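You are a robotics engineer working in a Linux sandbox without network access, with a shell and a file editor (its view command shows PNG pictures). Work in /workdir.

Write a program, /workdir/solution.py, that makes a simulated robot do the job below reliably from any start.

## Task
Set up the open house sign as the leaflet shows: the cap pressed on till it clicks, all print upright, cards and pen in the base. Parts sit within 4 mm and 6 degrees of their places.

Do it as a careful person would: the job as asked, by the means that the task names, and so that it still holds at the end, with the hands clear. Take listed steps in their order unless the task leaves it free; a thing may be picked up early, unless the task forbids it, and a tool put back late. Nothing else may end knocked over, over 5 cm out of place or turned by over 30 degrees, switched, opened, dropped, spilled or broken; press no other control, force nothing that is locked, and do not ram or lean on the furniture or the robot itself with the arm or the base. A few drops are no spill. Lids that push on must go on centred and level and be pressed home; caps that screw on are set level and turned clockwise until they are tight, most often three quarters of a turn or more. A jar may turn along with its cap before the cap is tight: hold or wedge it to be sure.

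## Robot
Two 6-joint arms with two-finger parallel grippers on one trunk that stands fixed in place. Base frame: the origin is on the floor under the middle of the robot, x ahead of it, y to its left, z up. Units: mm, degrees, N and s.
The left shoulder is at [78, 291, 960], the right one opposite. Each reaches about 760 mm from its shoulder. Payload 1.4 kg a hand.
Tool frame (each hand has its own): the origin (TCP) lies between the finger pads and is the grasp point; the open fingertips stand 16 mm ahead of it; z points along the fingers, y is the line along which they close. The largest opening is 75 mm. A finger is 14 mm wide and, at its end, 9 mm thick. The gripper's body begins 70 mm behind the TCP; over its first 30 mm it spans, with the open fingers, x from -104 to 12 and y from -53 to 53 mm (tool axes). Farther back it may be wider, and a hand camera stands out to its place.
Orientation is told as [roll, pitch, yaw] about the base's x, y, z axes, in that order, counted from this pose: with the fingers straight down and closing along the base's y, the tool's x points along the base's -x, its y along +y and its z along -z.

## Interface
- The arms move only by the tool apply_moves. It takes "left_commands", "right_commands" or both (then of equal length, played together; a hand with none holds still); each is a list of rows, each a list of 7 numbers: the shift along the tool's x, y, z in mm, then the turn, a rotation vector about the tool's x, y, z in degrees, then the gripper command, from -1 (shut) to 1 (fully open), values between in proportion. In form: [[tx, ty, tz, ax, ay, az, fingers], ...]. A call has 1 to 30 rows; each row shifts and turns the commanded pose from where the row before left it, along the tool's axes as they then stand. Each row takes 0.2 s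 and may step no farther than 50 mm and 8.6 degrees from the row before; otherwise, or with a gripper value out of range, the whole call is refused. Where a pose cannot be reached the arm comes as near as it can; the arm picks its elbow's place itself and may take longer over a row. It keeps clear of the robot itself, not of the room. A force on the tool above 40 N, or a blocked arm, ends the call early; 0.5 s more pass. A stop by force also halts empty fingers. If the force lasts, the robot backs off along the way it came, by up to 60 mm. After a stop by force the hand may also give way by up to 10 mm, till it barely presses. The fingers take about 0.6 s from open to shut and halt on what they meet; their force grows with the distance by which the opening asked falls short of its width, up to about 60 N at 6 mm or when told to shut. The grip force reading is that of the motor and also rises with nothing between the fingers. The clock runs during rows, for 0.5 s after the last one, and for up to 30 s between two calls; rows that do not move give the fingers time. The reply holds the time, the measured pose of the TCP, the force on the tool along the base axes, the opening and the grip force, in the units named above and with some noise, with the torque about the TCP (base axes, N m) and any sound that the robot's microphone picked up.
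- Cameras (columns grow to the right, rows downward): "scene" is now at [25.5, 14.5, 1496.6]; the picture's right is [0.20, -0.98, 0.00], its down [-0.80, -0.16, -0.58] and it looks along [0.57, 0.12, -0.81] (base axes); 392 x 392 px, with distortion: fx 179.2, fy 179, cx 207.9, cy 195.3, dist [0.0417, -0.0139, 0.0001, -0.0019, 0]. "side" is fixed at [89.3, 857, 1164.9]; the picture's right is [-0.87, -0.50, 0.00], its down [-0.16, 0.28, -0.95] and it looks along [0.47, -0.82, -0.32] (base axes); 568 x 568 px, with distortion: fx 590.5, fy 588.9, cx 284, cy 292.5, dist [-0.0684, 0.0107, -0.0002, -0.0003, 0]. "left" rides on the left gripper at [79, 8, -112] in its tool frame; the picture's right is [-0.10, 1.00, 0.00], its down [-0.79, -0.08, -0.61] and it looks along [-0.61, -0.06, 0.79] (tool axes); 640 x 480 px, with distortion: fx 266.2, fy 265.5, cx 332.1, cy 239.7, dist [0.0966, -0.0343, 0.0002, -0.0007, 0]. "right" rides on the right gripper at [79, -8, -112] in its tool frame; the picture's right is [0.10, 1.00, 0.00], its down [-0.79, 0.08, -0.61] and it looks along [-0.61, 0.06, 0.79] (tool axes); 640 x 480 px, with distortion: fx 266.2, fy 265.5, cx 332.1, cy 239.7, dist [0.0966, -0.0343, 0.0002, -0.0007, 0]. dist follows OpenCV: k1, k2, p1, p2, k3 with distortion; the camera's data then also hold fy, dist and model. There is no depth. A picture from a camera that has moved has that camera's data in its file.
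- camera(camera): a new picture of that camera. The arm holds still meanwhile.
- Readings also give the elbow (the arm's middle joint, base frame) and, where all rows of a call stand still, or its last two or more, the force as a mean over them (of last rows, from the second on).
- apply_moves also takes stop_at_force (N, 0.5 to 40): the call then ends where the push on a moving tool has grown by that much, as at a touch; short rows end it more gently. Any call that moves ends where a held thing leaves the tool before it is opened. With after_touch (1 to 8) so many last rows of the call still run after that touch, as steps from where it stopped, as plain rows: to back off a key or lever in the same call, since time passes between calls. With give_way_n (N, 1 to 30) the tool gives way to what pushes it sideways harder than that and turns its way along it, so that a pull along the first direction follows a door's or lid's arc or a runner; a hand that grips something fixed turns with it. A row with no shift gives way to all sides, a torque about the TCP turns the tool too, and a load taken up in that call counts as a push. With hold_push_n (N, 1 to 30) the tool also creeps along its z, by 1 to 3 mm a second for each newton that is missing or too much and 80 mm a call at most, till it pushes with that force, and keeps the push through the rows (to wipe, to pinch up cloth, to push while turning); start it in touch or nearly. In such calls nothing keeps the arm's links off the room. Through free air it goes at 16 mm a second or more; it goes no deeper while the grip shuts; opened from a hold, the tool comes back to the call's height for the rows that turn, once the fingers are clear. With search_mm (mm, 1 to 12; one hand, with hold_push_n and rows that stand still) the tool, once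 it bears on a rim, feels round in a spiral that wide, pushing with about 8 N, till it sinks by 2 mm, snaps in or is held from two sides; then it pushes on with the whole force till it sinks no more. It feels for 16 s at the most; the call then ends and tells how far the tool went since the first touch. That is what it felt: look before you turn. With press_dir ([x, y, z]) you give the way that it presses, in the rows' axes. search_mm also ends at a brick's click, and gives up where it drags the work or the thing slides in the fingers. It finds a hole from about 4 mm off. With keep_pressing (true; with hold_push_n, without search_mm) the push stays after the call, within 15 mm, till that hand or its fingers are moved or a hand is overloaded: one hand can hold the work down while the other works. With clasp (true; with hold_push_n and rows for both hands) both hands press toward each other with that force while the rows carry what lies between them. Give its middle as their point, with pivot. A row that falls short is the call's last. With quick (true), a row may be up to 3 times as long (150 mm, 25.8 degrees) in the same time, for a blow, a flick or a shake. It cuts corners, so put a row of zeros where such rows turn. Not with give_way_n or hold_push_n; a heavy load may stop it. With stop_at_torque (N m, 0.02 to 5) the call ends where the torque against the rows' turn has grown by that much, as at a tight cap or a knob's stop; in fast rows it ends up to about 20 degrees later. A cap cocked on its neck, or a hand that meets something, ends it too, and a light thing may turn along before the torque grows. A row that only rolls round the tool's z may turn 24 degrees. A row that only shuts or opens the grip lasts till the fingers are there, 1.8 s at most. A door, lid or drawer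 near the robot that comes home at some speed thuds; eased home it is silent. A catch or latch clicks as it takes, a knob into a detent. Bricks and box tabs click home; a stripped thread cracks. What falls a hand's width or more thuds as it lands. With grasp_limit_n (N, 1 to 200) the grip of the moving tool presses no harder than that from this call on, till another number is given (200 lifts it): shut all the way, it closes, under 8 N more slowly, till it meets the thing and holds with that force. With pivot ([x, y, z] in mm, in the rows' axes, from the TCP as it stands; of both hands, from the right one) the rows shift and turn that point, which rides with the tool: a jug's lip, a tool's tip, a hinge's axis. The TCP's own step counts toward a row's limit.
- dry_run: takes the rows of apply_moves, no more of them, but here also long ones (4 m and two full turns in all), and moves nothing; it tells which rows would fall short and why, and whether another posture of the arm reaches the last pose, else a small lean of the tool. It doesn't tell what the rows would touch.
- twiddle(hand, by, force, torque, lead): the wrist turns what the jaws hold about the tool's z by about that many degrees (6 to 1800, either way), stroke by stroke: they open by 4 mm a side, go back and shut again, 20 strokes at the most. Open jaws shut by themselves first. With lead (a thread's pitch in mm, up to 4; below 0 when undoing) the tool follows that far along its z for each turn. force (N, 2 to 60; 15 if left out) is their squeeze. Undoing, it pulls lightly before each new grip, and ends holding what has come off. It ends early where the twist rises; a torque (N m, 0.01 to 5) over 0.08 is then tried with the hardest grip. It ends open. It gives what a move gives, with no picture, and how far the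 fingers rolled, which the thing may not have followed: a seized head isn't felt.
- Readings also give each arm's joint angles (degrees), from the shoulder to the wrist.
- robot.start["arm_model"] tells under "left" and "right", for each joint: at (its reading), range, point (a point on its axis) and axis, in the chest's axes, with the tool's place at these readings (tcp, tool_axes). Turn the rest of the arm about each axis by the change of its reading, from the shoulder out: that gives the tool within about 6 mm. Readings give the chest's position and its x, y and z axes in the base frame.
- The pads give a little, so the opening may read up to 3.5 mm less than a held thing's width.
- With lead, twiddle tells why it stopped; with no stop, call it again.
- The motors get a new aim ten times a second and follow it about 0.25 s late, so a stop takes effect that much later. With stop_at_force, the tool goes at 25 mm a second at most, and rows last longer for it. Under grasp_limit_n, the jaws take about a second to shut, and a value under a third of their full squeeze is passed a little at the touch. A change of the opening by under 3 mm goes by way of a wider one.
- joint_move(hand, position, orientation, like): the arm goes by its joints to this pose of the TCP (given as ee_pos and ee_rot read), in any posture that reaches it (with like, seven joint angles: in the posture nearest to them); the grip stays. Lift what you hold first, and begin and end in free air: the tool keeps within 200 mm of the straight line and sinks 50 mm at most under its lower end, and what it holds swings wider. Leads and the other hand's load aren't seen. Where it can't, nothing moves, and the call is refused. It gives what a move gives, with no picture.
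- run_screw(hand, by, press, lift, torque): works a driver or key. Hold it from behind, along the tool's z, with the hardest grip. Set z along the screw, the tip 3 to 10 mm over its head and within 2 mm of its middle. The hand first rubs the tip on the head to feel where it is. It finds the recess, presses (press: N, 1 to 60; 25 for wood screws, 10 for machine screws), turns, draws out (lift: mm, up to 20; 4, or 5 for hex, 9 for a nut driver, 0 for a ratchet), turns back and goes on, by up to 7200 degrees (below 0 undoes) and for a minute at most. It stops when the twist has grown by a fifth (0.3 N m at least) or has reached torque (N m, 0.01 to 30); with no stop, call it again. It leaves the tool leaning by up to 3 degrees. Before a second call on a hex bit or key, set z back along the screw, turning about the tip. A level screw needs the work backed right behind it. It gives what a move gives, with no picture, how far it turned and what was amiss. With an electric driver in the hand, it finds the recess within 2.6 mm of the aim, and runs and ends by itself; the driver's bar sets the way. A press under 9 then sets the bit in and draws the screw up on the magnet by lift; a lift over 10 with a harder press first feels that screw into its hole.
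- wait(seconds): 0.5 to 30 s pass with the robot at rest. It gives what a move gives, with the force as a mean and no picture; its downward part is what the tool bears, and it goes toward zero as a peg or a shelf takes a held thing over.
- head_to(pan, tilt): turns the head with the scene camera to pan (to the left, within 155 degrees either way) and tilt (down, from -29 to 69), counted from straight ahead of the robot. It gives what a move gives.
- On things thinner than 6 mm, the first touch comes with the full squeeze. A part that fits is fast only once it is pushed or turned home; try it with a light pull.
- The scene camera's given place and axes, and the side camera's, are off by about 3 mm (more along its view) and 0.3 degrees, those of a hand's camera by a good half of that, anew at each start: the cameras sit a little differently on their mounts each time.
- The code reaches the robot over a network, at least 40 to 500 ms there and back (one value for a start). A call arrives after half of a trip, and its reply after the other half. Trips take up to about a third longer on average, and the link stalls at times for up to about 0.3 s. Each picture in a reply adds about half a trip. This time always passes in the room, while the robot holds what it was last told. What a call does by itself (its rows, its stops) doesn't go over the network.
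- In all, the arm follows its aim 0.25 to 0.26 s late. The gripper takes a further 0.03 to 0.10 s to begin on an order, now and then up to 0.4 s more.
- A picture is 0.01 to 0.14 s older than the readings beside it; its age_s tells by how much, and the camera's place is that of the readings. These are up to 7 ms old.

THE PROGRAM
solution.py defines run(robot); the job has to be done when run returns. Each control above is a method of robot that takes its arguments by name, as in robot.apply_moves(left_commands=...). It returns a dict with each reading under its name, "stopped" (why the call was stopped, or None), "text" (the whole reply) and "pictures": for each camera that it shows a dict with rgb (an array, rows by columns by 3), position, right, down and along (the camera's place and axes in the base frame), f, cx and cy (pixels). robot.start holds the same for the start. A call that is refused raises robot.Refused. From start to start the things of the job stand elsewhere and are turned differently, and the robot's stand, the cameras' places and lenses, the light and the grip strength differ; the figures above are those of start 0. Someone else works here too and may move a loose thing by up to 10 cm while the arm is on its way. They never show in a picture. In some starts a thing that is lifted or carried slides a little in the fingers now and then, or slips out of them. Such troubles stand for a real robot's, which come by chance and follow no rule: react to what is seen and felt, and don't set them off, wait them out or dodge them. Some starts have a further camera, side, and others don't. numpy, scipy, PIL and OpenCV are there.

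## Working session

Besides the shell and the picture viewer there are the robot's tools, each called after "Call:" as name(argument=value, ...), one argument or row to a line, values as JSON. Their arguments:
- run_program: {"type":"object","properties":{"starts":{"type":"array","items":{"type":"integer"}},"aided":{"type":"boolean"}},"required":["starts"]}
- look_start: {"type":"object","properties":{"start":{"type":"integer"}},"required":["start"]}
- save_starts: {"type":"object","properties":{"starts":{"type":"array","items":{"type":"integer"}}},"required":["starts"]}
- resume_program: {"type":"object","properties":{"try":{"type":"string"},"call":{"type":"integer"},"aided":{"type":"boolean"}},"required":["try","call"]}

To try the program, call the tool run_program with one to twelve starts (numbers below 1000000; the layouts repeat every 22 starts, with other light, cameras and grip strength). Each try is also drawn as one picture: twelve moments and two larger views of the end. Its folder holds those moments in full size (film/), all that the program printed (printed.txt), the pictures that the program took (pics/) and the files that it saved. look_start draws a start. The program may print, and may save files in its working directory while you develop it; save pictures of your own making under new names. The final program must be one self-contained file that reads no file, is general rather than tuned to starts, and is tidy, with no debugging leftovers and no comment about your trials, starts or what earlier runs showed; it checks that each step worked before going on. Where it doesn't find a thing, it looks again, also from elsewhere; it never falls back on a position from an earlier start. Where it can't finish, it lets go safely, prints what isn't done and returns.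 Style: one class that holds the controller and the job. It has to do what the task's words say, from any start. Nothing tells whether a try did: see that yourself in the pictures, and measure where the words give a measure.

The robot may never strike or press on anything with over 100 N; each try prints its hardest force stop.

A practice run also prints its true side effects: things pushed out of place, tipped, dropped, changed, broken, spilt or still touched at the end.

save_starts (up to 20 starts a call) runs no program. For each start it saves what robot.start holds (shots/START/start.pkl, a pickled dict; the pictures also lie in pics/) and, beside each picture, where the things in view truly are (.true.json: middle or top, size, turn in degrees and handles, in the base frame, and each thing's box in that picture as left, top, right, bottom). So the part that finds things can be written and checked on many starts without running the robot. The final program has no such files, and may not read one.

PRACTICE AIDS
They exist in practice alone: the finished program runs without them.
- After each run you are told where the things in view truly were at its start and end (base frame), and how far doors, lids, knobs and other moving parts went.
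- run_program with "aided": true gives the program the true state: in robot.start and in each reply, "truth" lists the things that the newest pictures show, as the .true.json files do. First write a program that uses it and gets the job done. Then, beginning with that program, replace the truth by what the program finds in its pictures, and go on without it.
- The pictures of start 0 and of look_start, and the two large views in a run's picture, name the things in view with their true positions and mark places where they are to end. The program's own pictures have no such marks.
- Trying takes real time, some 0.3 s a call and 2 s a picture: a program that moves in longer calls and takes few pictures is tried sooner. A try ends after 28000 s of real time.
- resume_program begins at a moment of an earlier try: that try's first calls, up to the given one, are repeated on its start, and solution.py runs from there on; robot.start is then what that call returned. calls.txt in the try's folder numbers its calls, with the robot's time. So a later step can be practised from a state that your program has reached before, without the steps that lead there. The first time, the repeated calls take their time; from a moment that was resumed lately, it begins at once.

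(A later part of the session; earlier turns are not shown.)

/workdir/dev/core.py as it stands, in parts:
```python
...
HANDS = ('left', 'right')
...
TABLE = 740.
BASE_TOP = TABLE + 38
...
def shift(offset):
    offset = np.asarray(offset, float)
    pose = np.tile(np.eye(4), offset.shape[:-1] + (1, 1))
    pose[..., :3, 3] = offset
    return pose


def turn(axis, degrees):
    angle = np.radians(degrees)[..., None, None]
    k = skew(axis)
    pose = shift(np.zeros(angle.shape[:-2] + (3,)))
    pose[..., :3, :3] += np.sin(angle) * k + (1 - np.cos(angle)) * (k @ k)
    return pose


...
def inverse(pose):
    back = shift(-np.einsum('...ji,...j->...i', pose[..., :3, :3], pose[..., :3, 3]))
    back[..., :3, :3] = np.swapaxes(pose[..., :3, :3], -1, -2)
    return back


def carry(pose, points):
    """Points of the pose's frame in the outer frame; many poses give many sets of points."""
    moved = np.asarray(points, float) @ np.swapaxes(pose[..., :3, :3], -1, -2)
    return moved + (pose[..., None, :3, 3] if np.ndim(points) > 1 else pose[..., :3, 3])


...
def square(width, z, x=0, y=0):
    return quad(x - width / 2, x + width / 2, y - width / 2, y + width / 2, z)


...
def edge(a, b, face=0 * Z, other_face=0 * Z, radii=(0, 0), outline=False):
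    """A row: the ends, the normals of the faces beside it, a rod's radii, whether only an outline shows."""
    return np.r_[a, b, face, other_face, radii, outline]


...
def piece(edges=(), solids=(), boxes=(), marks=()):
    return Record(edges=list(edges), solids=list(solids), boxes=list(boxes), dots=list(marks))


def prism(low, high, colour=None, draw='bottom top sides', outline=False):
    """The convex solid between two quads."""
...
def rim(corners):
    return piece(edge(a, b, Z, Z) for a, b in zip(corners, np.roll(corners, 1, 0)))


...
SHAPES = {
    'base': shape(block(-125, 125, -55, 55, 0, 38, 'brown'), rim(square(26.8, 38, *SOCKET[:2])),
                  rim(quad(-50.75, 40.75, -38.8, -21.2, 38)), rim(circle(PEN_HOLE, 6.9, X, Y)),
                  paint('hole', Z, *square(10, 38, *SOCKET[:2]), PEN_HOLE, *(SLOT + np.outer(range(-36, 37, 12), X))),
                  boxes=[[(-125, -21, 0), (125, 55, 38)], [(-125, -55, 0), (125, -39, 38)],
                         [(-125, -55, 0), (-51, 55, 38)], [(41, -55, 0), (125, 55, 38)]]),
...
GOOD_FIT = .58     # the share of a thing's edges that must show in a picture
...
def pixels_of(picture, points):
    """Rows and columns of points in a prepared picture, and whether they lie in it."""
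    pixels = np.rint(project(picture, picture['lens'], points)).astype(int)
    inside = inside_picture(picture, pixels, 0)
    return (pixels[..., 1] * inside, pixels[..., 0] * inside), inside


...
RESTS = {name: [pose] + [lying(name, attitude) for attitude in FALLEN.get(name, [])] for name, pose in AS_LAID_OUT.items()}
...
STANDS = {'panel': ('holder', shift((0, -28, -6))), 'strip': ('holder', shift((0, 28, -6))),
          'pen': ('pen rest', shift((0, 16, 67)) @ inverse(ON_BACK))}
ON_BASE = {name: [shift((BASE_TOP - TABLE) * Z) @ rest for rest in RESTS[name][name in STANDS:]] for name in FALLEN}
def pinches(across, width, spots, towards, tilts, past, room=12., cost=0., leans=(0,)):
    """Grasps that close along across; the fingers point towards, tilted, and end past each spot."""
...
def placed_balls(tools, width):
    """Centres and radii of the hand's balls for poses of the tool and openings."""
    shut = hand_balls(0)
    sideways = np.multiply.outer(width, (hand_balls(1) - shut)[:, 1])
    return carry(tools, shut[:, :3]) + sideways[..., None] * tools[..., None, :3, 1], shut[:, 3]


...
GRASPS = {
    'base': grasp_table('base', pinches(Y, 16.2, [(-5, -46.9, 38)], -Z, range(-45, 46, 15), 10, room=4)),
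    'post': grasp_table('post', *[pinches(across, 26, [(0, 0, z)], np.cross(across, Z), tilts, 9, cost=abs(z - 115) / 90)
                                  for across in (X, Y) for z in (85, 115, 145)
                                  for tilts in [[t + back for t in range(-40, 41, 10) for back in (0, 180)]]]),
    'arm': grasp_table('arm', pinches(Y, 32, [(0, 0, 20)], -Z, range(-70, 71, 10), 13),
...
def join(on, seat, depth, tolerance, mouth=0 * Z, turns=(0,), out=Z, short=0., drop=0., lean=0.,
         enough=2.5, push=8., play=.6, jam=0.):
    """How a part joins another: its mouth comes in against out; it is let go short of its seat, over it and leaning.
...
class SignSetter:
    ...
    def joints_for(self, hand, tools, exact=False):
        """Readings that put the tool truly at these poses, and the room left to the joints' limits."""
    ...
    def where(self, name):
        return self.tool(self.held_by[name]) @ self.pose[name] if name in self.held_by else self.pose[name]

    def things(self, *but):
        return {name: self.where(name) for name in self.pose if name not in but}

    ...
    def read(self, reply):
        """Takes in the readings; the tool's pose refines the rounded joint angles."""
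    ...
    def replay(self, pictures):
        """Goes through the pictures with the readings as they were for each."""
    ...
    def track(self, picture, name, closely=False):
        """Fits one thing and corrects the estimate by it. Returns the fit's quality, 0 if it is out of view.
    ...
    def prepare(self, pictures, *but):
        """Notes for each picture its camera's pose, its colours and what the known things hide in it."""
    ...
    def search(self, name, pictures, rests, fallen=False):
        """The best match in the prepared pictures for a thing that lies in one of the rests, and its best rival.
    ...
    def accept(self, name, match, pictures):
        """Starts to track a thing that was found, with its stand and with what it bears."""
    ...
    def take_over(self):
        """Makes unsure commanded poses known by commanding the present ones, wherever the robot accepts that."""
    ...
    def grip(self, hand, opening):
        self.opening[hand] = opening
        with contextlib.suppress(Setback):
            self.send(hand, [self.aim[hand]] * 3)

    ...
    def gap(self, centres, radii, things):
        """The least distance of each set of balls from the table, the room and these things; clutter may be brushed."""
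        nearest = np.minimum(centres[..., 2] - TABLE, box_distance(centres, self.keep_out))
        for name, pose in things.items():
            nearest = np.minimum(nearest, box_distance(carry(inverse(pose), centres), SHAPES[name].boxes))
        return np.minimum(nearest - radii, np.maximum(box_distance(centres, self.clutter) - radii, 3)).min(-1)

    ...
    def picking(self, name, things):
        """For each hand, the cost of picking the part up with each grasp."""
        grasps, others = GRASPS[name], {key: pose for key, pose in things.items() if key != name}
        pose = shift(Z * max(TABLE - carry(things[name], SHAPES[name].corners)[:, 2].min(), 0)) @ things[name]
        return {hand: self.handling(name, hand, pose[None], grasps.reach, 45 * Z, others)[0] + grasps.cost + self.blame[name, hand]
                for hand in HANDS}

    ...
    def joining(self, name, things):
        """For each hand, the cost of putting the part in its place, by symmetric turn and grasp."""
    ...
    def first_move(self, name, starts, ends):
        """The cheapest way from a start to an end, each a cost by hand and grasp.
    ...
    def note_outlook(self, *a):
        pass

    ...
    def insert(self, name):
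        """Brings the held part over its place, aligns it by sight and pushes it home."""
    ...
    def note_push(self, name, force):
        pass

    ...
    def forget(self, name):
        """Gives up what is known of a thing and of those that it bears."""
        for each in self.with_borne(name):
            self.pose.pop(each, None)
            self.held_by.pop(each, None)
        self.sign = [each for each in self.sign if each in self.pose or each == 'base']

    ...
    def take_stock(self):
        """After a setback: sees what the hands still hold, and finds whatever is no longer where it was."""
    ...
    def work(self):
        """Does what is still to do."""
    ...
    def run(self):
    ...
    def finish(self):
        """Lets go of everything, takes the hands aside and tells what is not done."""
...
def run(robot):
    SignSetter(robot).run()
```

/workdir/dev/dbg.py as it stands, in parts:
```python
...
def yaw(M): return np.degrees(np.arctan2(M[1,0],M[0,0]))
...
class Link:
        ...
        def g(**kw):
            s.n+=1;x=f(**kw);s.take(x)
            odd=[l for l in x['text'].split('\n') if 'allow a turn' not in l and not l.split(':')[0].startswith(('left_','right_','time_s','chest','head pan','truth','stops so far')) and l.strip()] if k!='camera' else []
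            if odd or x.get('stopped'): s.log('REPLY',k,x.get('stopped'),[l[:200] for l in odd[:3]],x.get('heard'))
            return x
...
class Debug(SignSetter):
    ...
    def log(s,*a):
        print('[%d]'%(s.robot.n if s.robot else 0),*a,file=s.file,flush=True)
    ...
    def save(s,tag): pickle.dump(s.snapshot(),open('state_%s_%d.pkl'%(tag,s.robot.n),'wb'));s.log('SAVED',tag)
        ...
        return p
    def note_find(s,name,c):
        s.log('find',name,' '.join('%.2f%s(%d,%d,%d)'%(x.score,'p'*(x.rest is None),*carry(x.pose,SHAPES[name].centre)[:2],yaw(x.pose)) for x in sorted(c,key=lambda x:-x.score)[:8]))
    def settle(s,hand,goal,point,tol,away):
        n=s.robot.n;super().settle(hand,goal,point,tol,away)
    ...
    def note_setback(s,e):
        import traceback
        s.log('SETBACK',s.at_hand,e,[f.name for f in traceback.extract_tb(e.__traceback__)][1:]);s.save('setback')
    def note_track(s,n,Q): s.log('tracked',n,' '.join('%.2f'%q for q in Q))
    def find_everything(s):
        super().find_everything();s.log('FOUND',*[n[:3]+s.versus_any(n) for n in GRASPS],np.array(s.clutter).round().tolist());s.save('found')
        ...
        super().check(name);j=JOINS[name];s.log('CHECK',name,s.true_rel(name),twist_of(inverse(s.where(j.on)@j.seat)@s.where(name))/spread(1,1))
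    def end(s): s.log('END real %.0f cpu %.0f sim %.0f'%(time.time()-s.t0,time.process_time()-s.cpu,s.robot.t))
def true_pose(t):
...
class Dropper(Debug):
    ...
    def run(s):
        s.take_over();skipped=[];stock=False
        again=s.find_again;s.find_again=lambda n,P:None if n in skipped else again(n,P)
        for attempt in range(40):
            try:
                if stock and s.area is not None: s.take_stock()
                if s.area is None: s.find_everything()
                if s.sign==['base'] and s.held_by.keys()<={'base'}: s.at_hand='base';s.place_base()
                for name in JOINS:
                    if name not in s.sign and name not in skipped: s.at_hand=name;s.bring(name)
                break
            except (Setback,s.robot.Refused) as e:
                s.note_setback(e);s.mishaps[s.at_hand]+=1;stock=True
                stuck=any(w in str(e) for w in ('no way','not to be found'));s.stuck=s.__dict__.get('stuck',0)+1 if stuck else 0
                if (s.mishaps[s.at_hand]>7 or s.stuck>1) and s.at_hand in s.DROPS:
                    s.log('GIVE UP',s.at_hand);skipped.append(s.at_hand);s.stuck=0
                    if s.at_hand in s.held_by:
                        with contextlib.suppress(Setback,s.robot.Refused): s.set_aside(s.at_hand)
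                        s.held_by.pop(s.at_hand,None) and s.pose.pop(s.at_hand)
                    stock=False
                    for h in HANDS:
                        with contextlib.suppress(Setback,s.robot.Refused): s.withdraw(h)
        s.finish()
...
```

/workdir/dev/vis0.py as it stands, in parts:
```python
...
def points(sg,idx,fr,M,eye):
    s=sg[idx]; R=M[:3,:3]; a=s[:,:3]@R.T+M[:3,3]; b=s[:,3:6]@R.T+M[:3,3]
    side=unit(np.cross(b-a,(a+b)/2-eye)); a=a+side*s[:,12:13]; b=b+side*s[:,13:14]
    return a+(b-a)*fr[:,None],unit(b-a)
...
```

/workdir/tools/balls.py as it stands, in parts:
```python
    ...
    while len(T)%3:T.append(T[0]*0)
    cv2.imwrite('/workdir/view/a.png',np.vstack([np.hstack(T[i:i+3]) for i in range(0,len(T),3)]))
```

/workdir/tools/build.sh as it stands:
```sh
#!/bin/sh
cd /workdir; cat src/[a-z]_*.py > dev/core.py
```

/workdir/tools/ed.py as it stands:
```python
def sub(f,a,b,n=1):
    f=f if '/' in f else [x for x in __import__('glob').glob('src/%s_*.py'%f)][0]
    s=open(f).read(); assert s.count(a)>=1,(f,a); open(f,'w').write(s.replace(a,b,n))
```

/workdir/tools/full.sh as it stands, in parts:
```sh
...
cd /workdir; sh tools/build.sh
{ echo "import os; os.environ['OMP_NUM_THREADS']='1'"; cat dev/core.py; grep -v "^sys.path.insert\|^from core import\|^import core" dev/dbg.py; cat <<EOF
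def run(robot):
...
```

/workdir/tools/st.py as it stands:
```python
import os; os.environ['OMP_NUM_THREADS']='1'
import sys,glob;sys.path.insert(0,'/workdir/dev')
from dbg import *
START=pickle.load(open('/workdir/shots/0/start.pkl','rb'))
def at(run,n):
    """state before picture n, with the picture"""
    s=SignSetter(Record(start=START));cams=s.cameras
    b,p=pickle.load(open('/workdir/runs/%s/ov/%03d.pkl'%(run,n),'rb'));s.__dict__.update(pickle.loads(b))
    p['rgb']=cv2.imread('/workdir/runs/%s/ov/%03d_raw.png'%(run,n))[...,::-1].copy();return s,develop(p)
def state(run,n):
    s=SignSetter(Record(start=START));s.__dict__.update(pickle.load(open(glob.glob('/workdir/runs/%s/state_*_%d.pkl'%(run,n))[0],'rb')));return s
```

```bash
cd /workdir; cp -r src /tmp/src_037; python3 - <<'E'
import sys;sys.path.insert(0,'tools')
from ed import sub
# cap: hole and true corners
sub('b','''def rim(corners):
    return piece(edge(a, b, Z, Z) for a, b in zip(corners, np.roll(corners, 1, 0)))''','''def rim(corners, face=Z):
    return piece(edge(a, b, face, face) for a, b in zip(corners, np.roll(corners, 1, 0)))''')
sub('b','''                 prism(square(35.7, 20.3), square(13, 36), 'white', 'top sides')),''','''                 prism(square(35.7, 20.3), square(13, 36), 'white', 'top sides'), rim(square(18.5, 0), -Z),
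                 boxes=[[(-half, -half, low), (half, half, high)]
                        for half, low, high in ((16, 0, 19), (17.85, 18.8, 20.3), (12.2, 20, 28.1), (6.5, 28, 36))]),''')
# memory
sub('c',"""picture['burnt'] = np.float32(rgb.min(2) > 248)""","""picture['burnt'] = np.int8(rgb.min(2) > 248)""")
sub('c','''    picture['distance'] = np.stack([
        cv2.distanceTransform(np.uint8(~(edges & (abs(np.sin(angle - k * np.pi / 8)) < .36))), cv2.DIST_L2, 3)
        for k in range(8)])
''','''    apart_from_edges = [np.uint8(~(edges & (abs(np.sin(angle - k * np.pi / 8)) < .36))) for k in range(8)]
    picture['distance'] = np.stack([cv2.convertScaleAbs(cv2.distanceTransform(mask, cv2.DIST_L2, 3), alpha=4)
                                    for mask in apart_from_edges])     # in quarter pixels
''')
sub('c','''rows - 1), at[..., 0].clip(0, columns - 1)]
''','''rows - 1), at[..., 0].clip(0, columns - 1)] / np.float32(4)
''')
sub('c','''from 0 to 1.

    The white''','''from 0 to 255.

    The white''')
sub('c','''    return np.vstack([density / (density + rivals), white[None]])''','''    return np.uint8(255 * np.vstack([density / (density + rivals), white[None]]) + .5)''')
sub('c','''    """The colour maps' values where the points show, and whether they show apart from, or above, all that is known."""
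    at, inside = pixels_of(picture, points)
    return picture['maps'][(hues, *at)], inside & ~np.where(points[..., 2] > BASE_TOP, picture['tall'][at], picture['known'][at])''',
'''    """The colour maps' values, up to 1, where the points show, and whether they show apart from or above all that is known."""
    at, inside = pixels_of(picture, points)
    covered = np.where(points[..., 2] > BASE_TOP, picture['tall'][at], picture['known'][at])
    return picture['maps'][(hues, *at)] / np.float32(255), inside & ~covered''')
sub('c',"(3, 3)) > .4))","(3, 3)) > 102))")
sub('c','''CLEAR_FIT = .78 ''','''SURE_FIT = .71     # the share that one picture must show of a thing that is found again
CLEAR_FIT = .78 ''')
# hooks
sub('e','''        self.note_find(name, candidates)
''','')
sub('e','''        self.note_track(camera, [p['base'].score for p in own])
''','')
sub('e','''        merits = [self.track(picture, 'base') for picture in self.replay(own)]
        self.note_track('b', merits)
        return max(merits) > GOOD_FIT''','''        return max(self.track(picture, 'base') for picture in self.replay(own)) > GOOD_FIT''')
sub('e','''        """Starts to track a thing that was found, with its stand and with what it bears."""''','''        """Starts to track a thing that was found, with its stand and with what it bears. Returns its best fit's quality."""''')
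sub('e','''        self.note_track(name, [self.track(picture, name) for picture in self.replay(pictures)])
''','''        quality = max((self.track(picture, name) for picture in self.replay(pictures)), default=0)
''')
sub('e','''turn(Y, 180))

    def note_track(self, name, qualities):
        pass

    def note_find(self, name, candidates):
        pass
''','''turn(Y, 180))
        return quality
''')
sub('f','''            self.note_outlook(name, direct, passed_on)
''','')
sub('f','''    def note_outlook(self, *a):
        pass

''','')
sub('g','''            fit and self.note_track('holder', (fit.quality, carry(fit.pose, -28 * Y)[2] - TABLE, lean, more[best], drags[best]))
''','')
sub('g','''            self.note_push(name, force)
''','')
sub('g','''    def note_push(self, name, force):
        pass

''','')
sub('h','''                    return self.accept(name, match, pictures)
''','''                    if self.accept(name, match, pictures) > SURE_FIT or self.area is None:
                        return
                    self.forget(name)
''')
sub('h','''    def run(self):
        self.take_over()
        for attempt in range(20):
            try:
                if attempt and self.area is not None:
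                    self.take_stock()
                self.work()
                break
            except (Setback, self.robot.Refused) as setback:
                print('Setback with the %s: %s.' % (self.at_hand, setback))
                self.note_setback(setback)
                self.mishaps[self.at_hand] += 1
        self.finish()

    def note_setback(self, setback):
        pass
''','''    def run(self):
        """Works till the job is done; whatever goes wrong, the next attempt starts from what is seen."""
        self.take_over()
        for attempt in range(ATTEMPTS):
            try:
                if attempt and self.area is not None:
                    self.take_stock()
                self.work()
                break
            except Exception as setback:
                print('Setback with the %s: %s.' % (self.at_hand or 'first look', setback))
                self.mishaps[self.at_hand] += 1
                if self.mishaps[self.at_hand] >= ATTEMPTS / 2:
                    break
        self.finish()
''')
sub('d','''PARKED =''','''ATTEMPTS = 20     # at the whole job; one part may take half of them
PARKED =''')
E
sh tools/build.sh; grep -n "note_" dev/core.py; python3 -c "
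import sys;sys.path.insert(0,'dev')
from core import *
for r in RESTS['cap']: print(carry(r,SHAPES['cap'].centre))
print(len(GRASPS['cap'].grip), SHAPES['cap'].centre, len(SHAPES['cap'].points))
"; cat tools/regr_find.py tools/refind.py
```

```text
[ 0.  0. 18.]
[ 0.         17.9140932  17.68674277]
[ 0.         14.58074953 15.81997308]
60 [ 0.  0. 18.] 32
import sys;sys.path.insert(0,'/workdir/tools')
from st import *
# the first search again, on stored pictures
for run in sys.argv[1:]:
    f=glob.glob('/workdir/runs/%s/state_found_*.pkl'%run)[0];N=int(f[:-4].split('_')[-1]);s=state(run,N);old=dict(s.pose)
    ns=sorted(int(os.path.basename(x)[:3]) for x in glob.glob('/workdir/runs/%s/ov/*.pkl'%run));P=[at(run,n)[1] for n in ns if n<=N]
    s.pose={'base':old['base']};out=[]
    for name in list(AS_LAID_OUT)[1:]:
        s.prepare(P,name,*STANDS.get(name,())[:1]);m,r=s.search(name,P,RESTS.get(name,[AS_LAID_OUT[name]])[:1]);s.accept(name,m,P)
        out.append('%s %.2f/%.2f %d'%(name[:3],m.score,r.score,apart(s.pose[name],old[name],SHAPES[name].centre)[0]))
    print(run,' | '.join(out),flush=True)
import sys;sys.path.insert(0,'/workdir/tools')
from st import *
def pics(run,lo,k):
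    N=sorted(int(f.split('/')[-1][:-4]) for f in glob.glob('/workdir/runs/%s/ov/*.pkl'%run));N=[n for n in N if n>lo][:k]
    L=[at(run,n) for n in N];return L[-1][0],[p for _,p in L],N
CASES=[('032_start279',294,'panel',(497,86,767)),('032_start280',331,'panel',(557,14,773)),('032_start283',302,'panel',(677,-52,753)),('032_start276',315,'panel',(527,-183,752)),('032_start282',421,'strip',(539,-133,750)),('032_start285',260,'cap',(218,277,755))]
if __name__=='__main__':
  T=[]
  for run,lo,name,pt in CASES:
    s,P,N=pics(run,lo,8);s.forget(name);t=time.time();s.blame={(n,h):0*g.cost for n,g in GRASPS.items() for h in HANDS}
    s.note_find=lambda n,c:print('  ',' '.join('%.2f%s(%d,%d,%d)'%(x.score,'p'*(x.rest is None),*carry(x.pose,SHAPES[n].centre)) for x in c))
    s.note_track=lambda n,q:print('  tracked',np.round(q,2).tolist())
    s.prepare(P,name,*STANDS.get(name,())[:1]);m,r=s.search(name,P,RESTS[name],True);s.accept(name,m,P)
    print(run,'%.2f rival %.2f'%(m.score,r.score),carry(s.where(name),SHAPES[name].centre)-pt,'normal',s.where(name)[:3,1].round(2).tolist(),'%.0fs'%(time.time()-t))
    pickle.dump(s.__dict__|{'robot':None,'note_find':None,'note_track':None},open('/tmp/refind_%s.pkl'%run[-3:],'wb'))
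    pk=s.picking(name,s.things());print('   picks',{h:np.flatnonzero(np.isfinite(v)).tolist()[:20] for h,v in pk.items()})
    ends={h:c.min(0) for h,c in s.joining(name,s.things(name)).items()}
    try: h,g,mv=s.first_move(name,pk,ends);print('   plan',h,g,mv and mv[1])
    except Setback as e: print('   ',e)
```

```bash
cd /workdir; python3 - <<'E'
s=open('dev/dbg.py').read()
def rep(a,b):
    global s
    assert a in s,a
    s=s.replace(a,b)
rep('''    def note_find(s,name,c):
        s.log('find',name,' '.join('%.2f%s(%d,%d,%d)'%(x.score,'p'*(x.rest is None),*carry(x.pose,SHAPES[name].centre)[:2],yaw(x.pose)) for x in sorted(c,key=lambda x:-x.score)[:8]))
''','''    def search(s,name,*a):
        c=super().search(name,*a)
        s.log('find',name,' '.join('%.2f%s(%d,%d,%d yaw %d)'%(x.score,'p'*(getattr(x,'rest',0) is None),*carry(x.pose,SHAPES[name].centre),yaw(x.pose)) for x in c));return c
    def accept(s,name,*a):
        q=super().accept(name,*a);s.log('tracked',name,'%.2f'%q);return q
    def offset(s,name,pose):
        r=super().offset(name,pose);f=sys._getframe(1)
        if f.f_code.co_name=='push_home' and 'goal' in f.f_locals: s.note_push(name,f.f_locals['force'])
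        return r
    def work(s):
        try: super().work()
        except Exception as e: s.note_setback(e);raise
    def take_stock(s):
        try: super().take_stock()
        except Exception as e: s.note_setback(e);raise
''')
rep('''[f.name for f in traceback.extract_tb(e.__traceback__)][1:]);s.save('setback')''','''[f.name for f in traceback.extract_tb(e.__traceback__)][1:]);s.save('setback')
        if not isinstance(e,Setback): s.log('Error',traceback.format_exc())''')
rep('''    def note_track(s,n,Q): s.log('tracked',n,' '.join('%.2f'%q for q in Q))
''','')
rep("s.log('END real %.0f cpu %.0f sim %.0f'%(time.time()-s.t0,time.process_time()-s.cpu,s.robot.t))","import resource;s.log('END real %.0f cpu %.0f sim %.0f rss %d MB'%(time.time()-s.t0,time.process_time()-s.cpu,s.robot.t,resource.getrusage(0).ru_maxrss/1024))")
rep("if stock and s.area is not None: s.take_stock()","if stock and s.area is not None: SignSetter.take_stock(s)")
open('dev/dbg.py','w').write(s)
E
cat > tools/refind.py <<'E'
import sys;sys.path.insert(0,'/workdir/tools')
from st import *
# refind.py run after_call count name : the search for a fallen part on stored pictures
def pics(run,lo,k):
    N=sorted(int(f.split('/')[-1][:-4]) for f in glob.glob('/workdir/runs/%s/ov/*.pkl'%run));N=[n for n in N if n>lo][:k]
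    L=[at(run,n) for n in N];return L[-1][0],[p for _,p in L],N
def refind(run,lo,k,name):
    s,P,N=pics(run,lo,k);s.forget(name);t=time.time();s.blame={(n,h):0*g.cost for n,g in GRASPS.items() for h in HANDS}
    s.prepare(P,name,*STANDS.get(name,())[:1]);m,r=s.search(name,P,RESTS[name]+ON_BASE.get(name,[]),True);q=s.accept(name,m,P)
    print(run,name,'%.2f%s rival %.2f quality %.2f'%(m.score,'p'*(m.rest is None),r.score,q),carry(s.where(name),SHAPES[name].centre),'up',s.where(name)[2,:3].round(2).tolist(),'%.0fs'%(time.time()-t))
    return s,P
if __name__=='__main__':
    name=sys.argv[4];s,P=refind(sys.argv[1],int(sys.argv[2]),int(sys.argv[3]),name)
    pk=s.picking(name,s.things());print('   picks',{h:np.flatnonzero(np.isfinite(v)).tolist()[:20] for h,v in pk.items()})
    ends={h:c.min(0) for h,c in s.joining(name,s.things(name)).items()}
    try: h,g,mv=s.first_move(name,pk,ends);print('   plan',h,g,mv and mv[1])
    except Setback as e: print('   ',e)
    import resource;print('rss',resource.getrusage(0).ru_maxrss/1024)
E
(python3 tools/refind.py 037_start330 164 8 cap; python3 tools/refind.py 032_start285 260 8 cap;  python3 tools/refind.py 037_start337 170 8 cap) > /tmp/a.txt 2>&1 &
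python3 tools/regr_find.py 036_start320 036_start324 036_start327 036_start329; wait; cat /tmp/a.txt
```

```text
036_start320 pan 0.44/0.00 1 | lea 0.63/0.05 0 | pos 0.50/0.29 0 | arm 0.45/0.07 0 | car 0.71/0.00 0 | str 0.36/0.00 0 | pen 0.33/0.16 0 | cap 0.57/0.00 0
036_start324 pan 0.46/0.08 0 | lea 0.65/0.02 0 | pos 0.47/0.25 0 | arm 0.49/0.12 0 | car 0.56/0.00 0 | str 0.31/0.09 3 | pen 0.38/0.13 0 | cap 0.65/0.00 0
036_start327 pan 0.50/0.00 0 | lea 0.59/0.10 0 | pos 0.50/0.21 0 | arm 0.47/0.06 0 | car 0.75/0.05 0 | str 0.38/0.12 0 | pen 0.48/0.21 0 | cap 0.60/0.00 0
036_start329 pan 0.53/0.02 0 | lea 0.57/0.05 0 | pos 0.58/0.38 0 | arm 0.46/0.00 0 | car 0.64/0.14 0 | str 0.45/0.00 0 | pen 0.47/0.21 0 | cap 0.59/0.00 0
037_start330 cap 0.65 rival 0.00 quality 0.90 [437.4  99.7 755.1] up [0.0, -0.82, -0.57] 7s
   picks {'left': [], 'right': []}
    no way to bring it to its place
rss 288.52734375
032_start285 cap 0.43 rival 0.20 quality 0.82 [215.  279.3 755.1] up [0.0, -0.82, -0.57] 7s
   picks {'left': [], 'right': []}
    no way to bring it to its place
rss 301.66796875
037_start337 cap 0.15p rival 0.13 quality 0.58 [819.   38.9 764.1] up [0.26, -0.92, 0.27] 6s
   picks {'left': [], 'right': []}
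    no way to bring it to its place
rss 286.2265625
```

```bash
cd /workdir; cat > /tmp/t.py <<'E'
import sys;sys.path.insert(0,'/workdir/tools')
from refind import *
s,P=refind('037_start330',164,8,'cap')
G=GRASPS['cap'];pose=s.pose['cap'];print(s.pose['base'][:3,3],yaw(s.pose['base']),carry(inverse(s.pose['base']),pose[:3,3]), (inverse(s.pose['base'])@pose)[:3,0])
th=s.things('cap')
for g in range(len(G.grip)):
    T=pose@G.grip[g]
    if T[2,2]>-.3: continue
    tools=np.array([T,T@shift(-40*Z),shift(45*Z)@T])
    c,r=placed_balls(tools,np.full(3,G.opening[g]))
    print(g,T[:3,2].round(2).tolist(),'cost',G.cost[g],'room',[s.joints_for(h,tools)[1].min().round() for h in HANDS],'fing',s.gap(c[:,:30],r[:30],th).round(),'body',s.gap(c[:,30:],r[30:],th).round())
E
python3 /tmp/t.py
```

```text
037_start330 cap 0.65 rival 0.00 quality 0.90 [437.4  99.7 755.1] up [0.0, -0.82, -0.57] 7s
[554.1 113.3 740.1] -59.12791741909831 [ -59.7 -116.4   25.3] [ 0.6 -0.8  0. ]
24 [-0.85, 0.31, -0.43] cost 0.0 room [np.float64(-64.0), np.float64(-82.0)] fing [-10.  -9.  25.] body [-35. -34. -28.]
25 [-0.85, 0.31, -0.43] cost 0.0 room [np.float64(-85.0), np.float64(-100.0)] fing [-57. -39. -14.] body [-49. -36. -29.]
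52 [-0.72, 0.26, -0.65] cost 3.0 room [np.float64(-63.0), np.float64(-63.0)] fing [-5.  1. 28.] body [-31.  -5.  14.]
53 [-0.72, 0.26, -0.65] cost 3.0 room [np.float64(-67.0), np.float64(-83.0)] fing [-27. -27. -20.] body [-25. -30. -10.]
54 [-0.53, 0.2, -0.82] cost 3.0 room [np.float64(-61.0), np.float64(-43.0)] fing [ 3.  9. 27.] body [ 8. 32. 39.]
55 [-0.53, 0.2, -0.82] cost 3.0 room [np.float64(-42.0), np.float64(-64.0)] fing [-28.  -3.   9.] body [-24.   9.  21.]
56 [-0.32, 0.12, -0.94] cost 3.0 room [np.float64(-59.0), np.float64(-25.0)] fing [ 5. 15. 26.] body [38. 42. 41.]
57 [-0.32, 0.12, -0.94] cost 3.0 room [np.float64(-13.0), np.float64(-46.0)] fing [-9. 13. 24.] body [ 6. 30. 34.]
58 [-0.08, 0.03, -1.0] cost 3.0 room [np.float64(-58.0), np.float64(-9.0)] fing [ 5. 21. 26.] body [44. 40. 40.]
59 [-0.08, 0.03, -1.0] cost 3.0 room [np.float64(20.0), np.float64(-28.0)] fing [-5. 20. 26.] body [32. 34. 34.]
```

```bash
cd /workdir; python3 - <<'E'
import sys;sys.path.insert(0,'tools')
from ed import sub
sub('d',"pinches(X, 36, [(0, 0, 19)], Y, range(-15, 31, 15), 9, cost=3.)),","pinches(X, 36, [(0, 0, 19)], Y, range(-15, 76, 15), 9, cost=3.)),")
E
sh tools/build.sh; python3 tools/refind.py 037_start330 164 8 cap & python3 tools/refind.py 032_start285 260 8 cap; wait; awk 'length>128' dev/core.py | wc -l; python3 -m pyflakes dev/core.py 2>&1 | head; grep -n "#" dev/core.py | grep -v "# ---" | cut -c1-170
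```

```text
032_start285 cap 0.43 rival 0.20 quality 0.82 [215.  279.3 755.1] up [0.0, -0.82, -0.57] 7s
   picks {'left': [], 'right': []}
    no way to bring it to its place
rss 300.6640625
037_start330 cap 0.65 rival 0.00 quality 0.90 [437.4  99.7 755.1] up [0.0, -0.82, -0.57] 7s
   picks {'left': [61, 63, 65], 'right': [62, 65]}
   plan right 65 26
rss 288.03125
13
python3.13: No module named pyflakes
106:STIFFNESS = np.array([80, 80, 80, 10, 10, 10.])           # N m per radian
107:FRICTION = np.array([[.4, .33, .3, 1.1, .97, .85], [0, .135, .14, .2, 0, 0]])   # degrees of lag: plain, per N m
108:JERK = np.array([.12, .27, .35, .28, .15, .17])           # degrees by which a sticking joint misses its aim
109:URGE = np.array([.6, 1, 1, 2, 1.5, 1.5])                  # degrees by which a joint that falls short may aim farther
110:SWEEP = np.array([1, 1, .7, .4, .4, .2])                  # how much a degree of each joint moves the arm
167:# A part's frame has x to the right, y to the back and z up, as it stands in the finished sign.
169:# Brightness, warmth and redness beside the table's, as logarithms: means, then spreads.
329:# Balls (x, z, radius) that fill one finger, and balls (x, y, z, radius) for the rest of the hand.
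366:GOOD_FIT = .58     # the share of a thing's edges that must show in a picture
367:SURE_FIT = .71     # the share that one picture must show of a thing that is found again
368:CLEAR_FIT = .78    # the share that leaves no room for another pose
369:GRID = 8.          # mm between the spots of the table that are searched
372:FOUND = .2         # the score, by edges and colours, from which a match counts
431:                                    for mask in apart_from_edges])     # in quarter pixels
512:    glare = 0.     # how far burnt-out white spreads, beyond the usual half pixel, is fitted with the pose
664:FACING = {'leaflet': 30, 'panel': 90, 'strip': 90}     # as laid out, they face the robot within so many degrees
668:SET_DOWN = ('post', 'arm', 'cap')     # these may be set down for a new grasp
669:DARK_MARKS = {'cards': [(-2, 15.5), (0, 15.5), (2, 15.5)],     # the logo; the gaps in and between the strip's words
727:# Two fingertips, set on the face of a part that has fallen flat.
766:                         [(880, -2000, 0), (2000, 2000, 2000)]], float)     # the robot's body, its arms' feet and the wall
768:EASY_JOB = 54     # a cost of the whole job below which the base stays where it is
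769:BLAME = 16        # what a grasp costs more for each time that it came to nothing
770:ATTEMPTS = 20     # at the whole job; one part may take half of them
1517:        for passes in range(8 * np.isfinite(list(starts.values())).any()):     # first with one change of grasp, then with more
1699:        if self.gap(*placed_balls(goal(0), self.opening[hand]), ground) < 3:     # the fingertips feel for what it lies on
1769:        with contextlib.suppress(Setback):     # meeting the table may stop the move
```

```bash
cd /workdir; sh tools/build.sh; cp dev/core.py solution.py; cp solution.py /tmp/sol_038.py; python3 -c "import solution"
```

```text
(no output)
```

Call:
run_program(
  starts=[352,353,354,355,356,357],
)

```text
start 352: the program ran to its end; ended at 959 s after 426 calls; force stops 0; side effects: none; picture: runs/038_start352/film.png
truly, at the start (base frame, mm): sign base middle [569.0, 104.0, 759.0], turned -88.0 degrees; sign post middle [543.0, 281.0, 753.0], turned -87.0 degrees; sign arm middle [535.0, 366.0, 763.0], turned 10.0 degrees; sign panel middle [583.0, -197.0, 815.0], turned -70.0 degrees; open house strip middle [531.0, -216.0, 767.0], turned -70.0 degrees; business card pack middle [340.0, -44.0, 748.0], turned -75.0 degrees; pen middle [382.0, -146.0, 756.0], turned -81.0 degrees; post cap middle [438.0, 131.0, 758.0], turned 102.0 degrees; pen rest middle [382.0, -146.0, 747.0], turned -81.0 degrees; slotted holder middle [557.0, -206.0, 749.0], turned -70.0 degrees
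truly, at the end (base frame, mm): sign base middle [516.0, 9.0, 759.0], turned -17.0 degrees; sign post middle [438.0, 55.0, 873.0], turned -107.0 degrees; sign arm middle [517.0, 25.0, 966.0], turned -17.0 degrees; sign panel middle [546.0, 13.0, 893.0], turned -17.0 degrees; open house strip middle [551.0, 21.0, 987.0], turned -17.0 degrees; business card pack middle [502.0, -19.0, 789.0], turned -17.0 degrees; pen middle [604.0, -49.0, 812.0], turned -62.0 degrees; post cap middle [440.0, 54.0, 1002.0], turned 164.0 degrees; silk gladiolus middle [474.0, 575.0, 776.0], turned -90.0 degrees; silk gladiolus middle [474.0, 650.0, 776.0], turned -90.0 degrees; stem rest middle [466.0, 650.0, 759.0], turned -90.0 degrees; silk gladiolus middle [474.0, 725.0, 776.0], turned -90.0 degrees
truly, parts that move: chandelier switch turns from -24 (shut) to 24 (open) degrees: 24 at the start, 24 to 24 on the way, 24 at the end
Setback with the post: it is not where it was.
Setback with the cards: the base has been moved.
The sign is set up.

start 353: the program ran to its end; ended at 974 s after 432 calls; force stops 0; side effects: none; picture: runs/038_start353/film.png
truly, at the start (base frame, mm): sign base middle [447.0, 206.0, 759.0], turned 17.0 degrees; sign post middle [444.0, 340.0, 753.0], turned -91.0 degrees; sign arm middle [446.0, 463.0, 763.0], turned 11.0 degrees; sign panel middle [571.0, -38.0, 815.0], turned -90.0 degrees; open house strip middle [515.0, -39.0, 767.0], turned -90.0 degrees; business card pack middle [348.0, 40.0, 748.0], turned -99.0 degrees; pen middle [382.0, -113.0, 756.0], turned -107.0 degrees; post cap middle [593.0, 547.0, 758.0], turned -11.0 degrees; pen rest middle [382.0, -113.0, 747.0], turned -107.0 degrees; silk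 gladiolus middle [474.0, 675.0, 776.0], turned -90.0 degrees; stem rest middle [466.0, 750.0, 759.0], turned -90.0 degrees; silk gladiolus middle [474.0, 750.0, 776.0], turned -90.0 degrees
truly, at the end (base frame, mm): sign base middle [447.0, 207.0, 759.0], turned 17.0 degrees; sign post middle [356.0, 202.0, 873.0], turned -163.0 degrees; sign arm middle [438.0, 221.0, 966.0], turned 17.0 degrees; sign panel middle [468.0, 227.0, 893.0], turned 17.0 degrees; open house strip middle [468.0, 236.0, 987.0], turned 17.0 degrees; business card pack middle [450.0, 177.0, 789.0], turned 17.0 degrees; pen middle [551.0, 208.0, 812.0], turned -26.0 degrees; post cap middle [358.0, 203.0, 1002.0], turned 16.0 degrees; silk gladiolus middle [474.0, 675.0, 776.0], turned -90.0 degrees; silk gladiolus middle [474.0, 750.0, 776.0], turned -90.0 degrees; stem rest middle [466.0, 750.0, 759.0], turned -90.0 degrees
truly, parts that move: chandelier switch turns from -24 (shut) to 24 (open) degrees: 24 at the start, 24 to 24 on the way, 24 at the end
Setback with the post: it is not where it was.
The sign is set up.

start 354: the program ran to its end; ended at 1113 s after 491 calls; force stops 0; side effects: none; picture: runs/038_start354/film.png
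truly, at the start (base frame, mm): sign base middle [394.0, 176.0, 759.0], turned -6.0 degrees; sign post middle [404.0, 407.0, 753.0], turned -104.0 degrees; sign arm middle [483.0, 518.0, 763.0], turned -4.0 degrees; sign panel middle [547.0, -5.0, 815.0], turned -92.0 degrees; open house strip middle [491.0, -3.0, 767.0], turned -92.0 degrees; business card pack middle [368.0, -4.0, 748.0], turned -114.0 degrees; pen middle [352.0, -124.0, 756.0], turned -84.0 degrees; post cap middle [382.0, 300.0, 758.0], turned -94.0 degrees; pen rest middle [352.0, -124.0, 747.0], turned -84.0 degrees; slotted holder middle [519.0, -4.0, 749.0], turned -92.0 degrees
truly, at the end (base frame, mm): sign base middle [394.0, 177.0, 759.0], turned -5.0 degrees; sign post middle [308.0, 207.0, 873.0], turned -95.0 degrees; sign arm middle [391.0, 193.0, 966.0], turned -5.0 degrees; sign panel middle [421.0, 187.0, 893.0], turned -5.0 degrees; open house strip middle [425.0, 196.0, 987.0], turned -5.0 degrees; business card pack middle [385.0, 148.0, 789.0], turned -5.0 degrees; pen middle [491.0, 138.0, 812.0], turned -8.0 degrees; post cap middle [310.0, 207.0, 1002.0], turned -96.0 degrees; silk gladiolus middle [424.0, 725.0, 776.0], turned -90.0 degrees; silk gladiolus middle [424.0, 800.0, 776.0], turned -90.0 degrees; stem rest middle [416.0, 800.0, 759.0], turned -90.0 degrees
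truly, parts that move: chandelier switch turns from -24 (shut) to 24 (open) degrees: 24 at the start, 24 to 24 on the way, 24 at the end
The sign is set up.

start 355: the program ran to its end; ended at 923 s after 443 calls; force stops 0; side effects: none; picture: runs/038_start355/film.png
truly, at the start (base frame, mm): sign base middle [517.0, 172.0, 759.0], turned 175.0 degrees; sign post middle [424.0, 292.0, 753.0], turned -87.0 degrees; sign arm middle [474.0, 363.0, 763.0], turned 3.0 degrees; sign panel middle [569.0, -186.0, 815.0], turned -79.0 degrees; open house strip middle [514.0, -197.0, 767.0], turned -79.0 degrees; business card pack middle [315.0, -50.0, 748.0], turned -76.0 degrees; pen middle [394.0, -200.0, 756.0], turned -73.0 degrees; post cap middle [293.0, 454.0, 758.0], turned -123.0 degrees; silk gladiolus middle [474.0, 575.0, 776.0], turned -90.0 degrees; pen rest middle [394.0, -200.0, 747.0], turned -73.0 degrees; stem rest middle [466.0, 650.0, 759.0], turned -90.0 degrees; silk gladiolus middle [474.0, 650.0, 776.0], turned -90.0 degrees; silk gladiolus middle [474.0, 725.0, 776.0], turned -90.0 degrees; slotted holder middle [542.0, -192.0, 749.0], turned -79.0 degrees
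truly, at the end (base frame, mm): sign base middle [506.0, 95.0, 759.0], turned -54.0 degrees; sign post middle [472.0, 180.0, 873.0], turned -144.0 degrees; sign arm middle [516.0, 108.0, 966.0], turned -54.0 degrees; sign panel middle [532.0, 82.0, 893.0], turned -54.0 degrees; open house strip middle [540.0, 85.0, 987.0], turned -54.0 degrees; business card pack middle [479.0, 82.0, 789.0], turned -53.0 degrees; pen middle [543.0, -3.0, 812.0], turned -55.0 degrees; post cap middle [473.0, 178.0, 1002.0], turned -143.0 degrees; silk gladiolus middle [474.0, 575.0, 776.0], turned -90.0 degrees; silk gladiolus middle [474.0, 650.0, 776.0], turned -90.0 degrees; stem rest middle [466.0, 650.0, 759.0], turned -90.0 degrees; silk gladiolus middle [474.0, 725.0, 776.0], turned -90.0 degrees
truly, parts that move: chandelier switch turns from -24 (shut) to 24 (open) degrees: 24 at the start, 24 to 24 on the way, 24 at the end
The sign is set up.

start 356: the program ran to its end; ended at 3330 s after 1036 calls; force stops 0; side effects: none; picture: runs/038_start356/film.png
truly, at the start (base frame, mm): sign base middle [427.0, 219.0, 759.0], turned -177.0 degrees; sign post middle [506.0, 447.0, 753.0], turned -97.0 degrees; sign arm middle [394.0, 590.0, 763.0], turned 10.0 degrees; sign panel middle [605.0, 49.0, 815.0], turned -87.0 degrees; open house strip middle [549.0, 46.0, 767.0], turned -87.0 degrees; business card pack middle [375.0, 65.0, 748.0], turned -77.0 degrees; pen middle [344.0, -70.0, 756.0], turned -86.0 degrees; post cap middle [469.0, 368.0, 758.0], turned -137.0 degrees; pen rest middle [344.0, -70.0, 747.0], turned -86.0 degrees; slotted holder middle [577.0, 48.0, 749.0], turned -87.0 degrees
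truly, at the end (base frame, mm): sign base middle [380.0, 259.0, 759.0], turned -18.0 degrees; sign post middle [303.0, 309.0, 873.0], turned -108.0 degrees; sign arm middle [382.0, 278.0, 966.0], turned -18.0 degrees; sign panel middle [410.0, 265.0, 893.0], turned -18.0 degrees; open house strip middle [415.0, 273.0, 987.0], turned -18.0 degrees; business card pack middle [365.0, 233.0, 789.0], turned -18.0 degrees; pen middle [466.0, 199.0, 812.0], turned -24.0 degrees; post cap middle [306.0, 309.0, 1002.0], turned -108.0 degrees; silk gladiolus middle [474.0, 775.0, 776.0], turned -90.0 degrees
truly, parts that move: chandelier switch turns from -24 (shut) to 24 (open) degrees: 24 at the start, 24 to 24 on the way, 24 at the end
Setback with the base: stopped in row 19 (left hand): the held thing left the tool; the commanded pose is now the measured one.
Setback with the cards: stopped in row 10 (right hand): the held thing left the tool; the commanded pose is now the measured one.
Setback with the cards: stopped in row 15 (right hand): the held thing left the tool; the commanded pose is now the measured one.
Setback with the cap: it is not in its place.
Setback with the cap: the cap is not to be found.
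Setback with the cap: no way to bring it to its place.
Setback with the cap: no way to bring it to its place.
Setback with the cap: the cap is not to be found.
Setback with the cap: the cap is not to be found.
Setback with the cap: the cap is not to be found.
Setback with the cap: no way to bring it to its place.
Setback with the cap: no way to bring it to its place.
Setback with the cap: no way to bring it to its place.
Not in place: cap.

start 357: the program ran to its end; ended at 1353 s after 581 calls; force stops 0; side effects: none; picture: runs/038_start357/film.png
truly, at the start (base frame, mm): sign base middle [571.0, 182.0, 759.0], turned -149.0 degrees; sign post middle [546.0, 327.0, 753.0], turned -92.0 degrees; sign arm middle [373.0, 256.0, 763.0], turned -92.0 degrees; sign panel middle [638.0, -96.0, 815.0], turned -73.0 degrees; open house strip middle [585.0, -113.0, 767.0], turned -73.0 degrees; business card pack middle [481.0, -3.0, 748.0], turned -63.0 degrees; pen middle [389.0, -187.0, 756.0], turned -117.0 degrees; post cap middle [420.0, 458.0, 758.0], turned -74.0 degrees; pen rest middle [389.0, -187.0, 747.0], turned -117.0 degrees
truly, at the end (base frame, mm): sign base middle [553.0, 176.0, 759.0], turned -24.0 degrees; sign post middle [482.0, 232.0, 873.0], turned -114.0 degrees; sign arm middle [556.0, 192.0, 966.0], turned -24.0 degrees; sign panel middle [582.0, 177.0, 893.0], turned 156.0 degrees; open house strip middle [589.0, 184.0, 987.0], turned -25.0 degrees; business card pack middle [537.0, 151.0, 789.0], turned -24.0 degrees; pen middle [629.0, 106.0, 812.0], turned -48.0 degrees; post cap middle [484.0, 231.0, 1002.0], turned -114.0 degrees; silk gladiolus middle [524.0, 625.0, 776.0], turned -90.0 degrees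; silk gladiolus middle [524.0, 700.0, 776.0], turned -90.0 degrees; stem rest middle [516.0, 700.0, 759.0], turned -90.0 degrees
truly, parts that move: chandelier switch turns from -24 (shut) to 24 (open) degrees: 24 at the start, 24 to 24 on the way, 24 at the end
Setback with the panel: stopped in row 11 (right hand): the held thing left the tool; the commanded pose is now the measured one.
The sign is set up.
```

```bash
cd /workdir; ls runs/038_start356 | head; ls runs/038_start356/pics | wc -l; grep -a -n "" runs/038_start356/calls.txt | sed -n '1,3p'; grep -a -n "snap\|click\|thud\|left the" runs/038_start35[2-7]/calls.txt | cut -c1-200 | head -30
```

```text
calls.txt
film
film.png
pics
printed.txt
solution.py
782
1:1 0.8 s joint_move
2:2 1.7 s joint_move
3:3 3.0 s head_to
```

View /workdir/runs/038_start356/film.png

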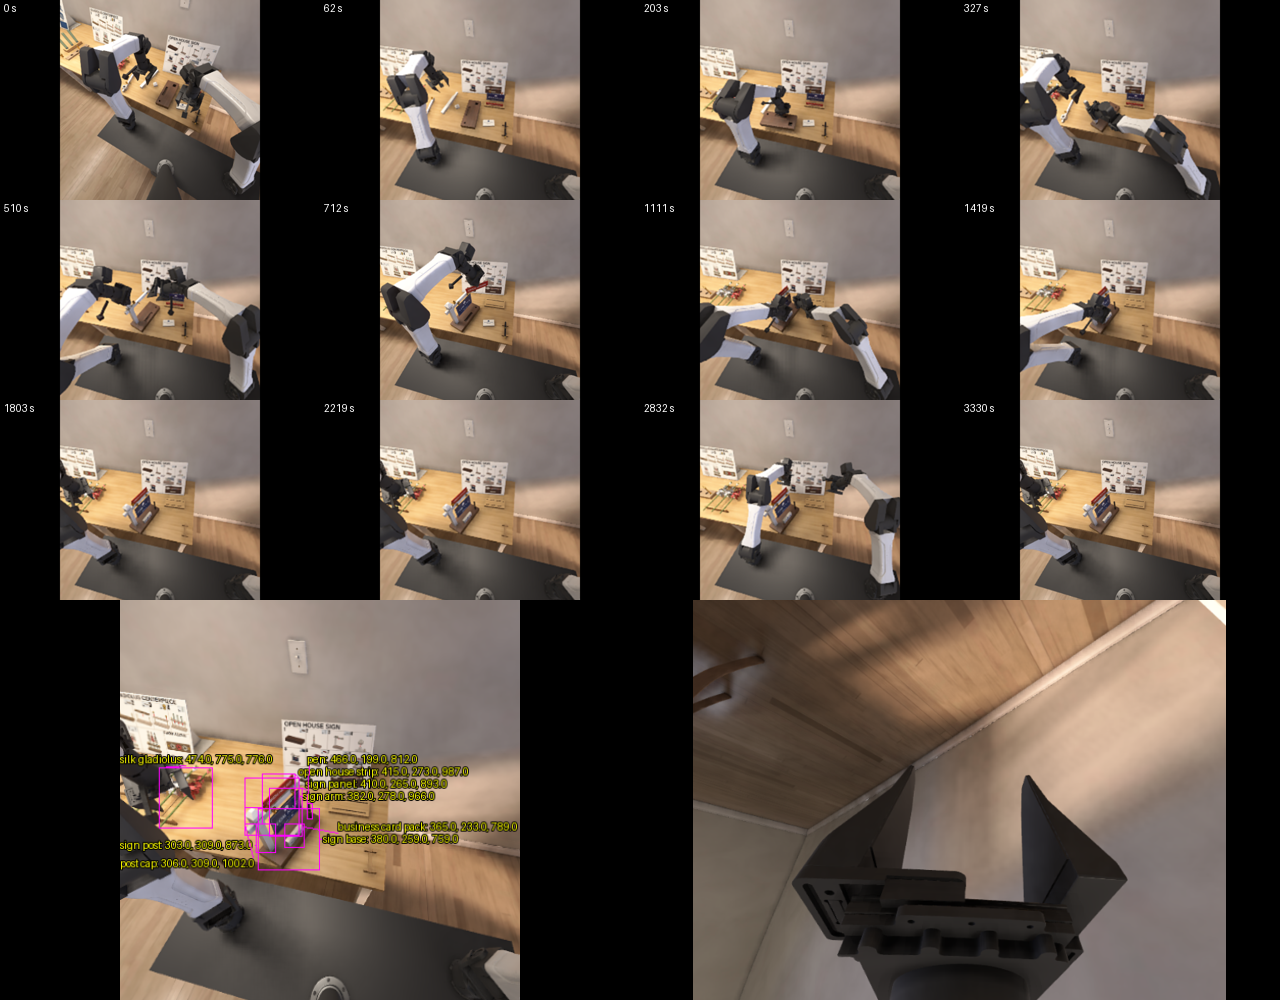

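```bash
cd /workdir; awk '$2>1380 && $2<1640' runs/038_start356/calls.txt | grep -v apply_moves | tr '\n' ';' | cut -c1-2500; ls runs/038_start356/pics | sed -n '1,6p;380,384p'
```

```text
569 1428.1 s camera;571 1430.8 s camera;573 1434.6 s camera;575 1437.0 s camera;576 1458.5 s camera;579 1464.9 s camera;580 1486.1 s camera;582 1490.0 s camera;585 1523.9 s camera;589 1561.7 s camera;592 1597.6 s camera;
000_left.json
000_left.png
000_right.json
000_right.png
000_scene.json
000_scene.png
451_right.png
453_right.json
453_right.png
455_right.json
455_right.png
```

```bash
cd /workdir; awk '$2>1200 && $2<1430' runs/038_start356/calls.txt | grep -v apply_moves | tr '\n' ';' | cut -c1-2500; cat > tools/pics.py <<'E'
import sys,glob,cv2,numpy as np
# pics.py run cols calls... : the raw pictures
run,cols=sys.argv[1],int(sys.argv[2]);t=[];W=1280//cols
for n in sys.argv[3:]:
    for f in glob.glob('/workdir/runs/%s/pics/%03d_*.png'%(run,int(n))):
        im=cv2.imread(f);im=im if 'scene' in f else im[::-1,::-1]
        im=cv2.resize(np.ascontiguousarray(im),(W,W*3//4),interpolation=cv2.INTER_AREA);cv2.putText(im,f.split('/')[-1][:-4],(4,18),0,.6,(0,255,255),2);t.append(im)
while len(t)%cols: t.append(t[0]*0)
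cv2.imwrite('/workdir/view/a.png',np.vstack([np.hstack(t[i:i+cols]) for i in range(0,len(t),cols)]))
E
python3 tools/pics.py 038_start356 3 $(awk '$2>1200 && $2<1440 && $4=="camera" {print $1}' runs/038_start356/calls.txt | tail -22 | head -15)
```

```text
543 1208.1 s camera;544 1228.5 s camera;547 1238.7 s camera;548 1259.9 s camera;550 1264.1 s camera;551 1285.7 s camera;553 1290.6 s camera;557 1319.2 s camera;558 1341.6 s camera;561 1349.7 s camera;562 1371.0 s camera;564 1375.8 s camera;569 1428.1 s camera;
```

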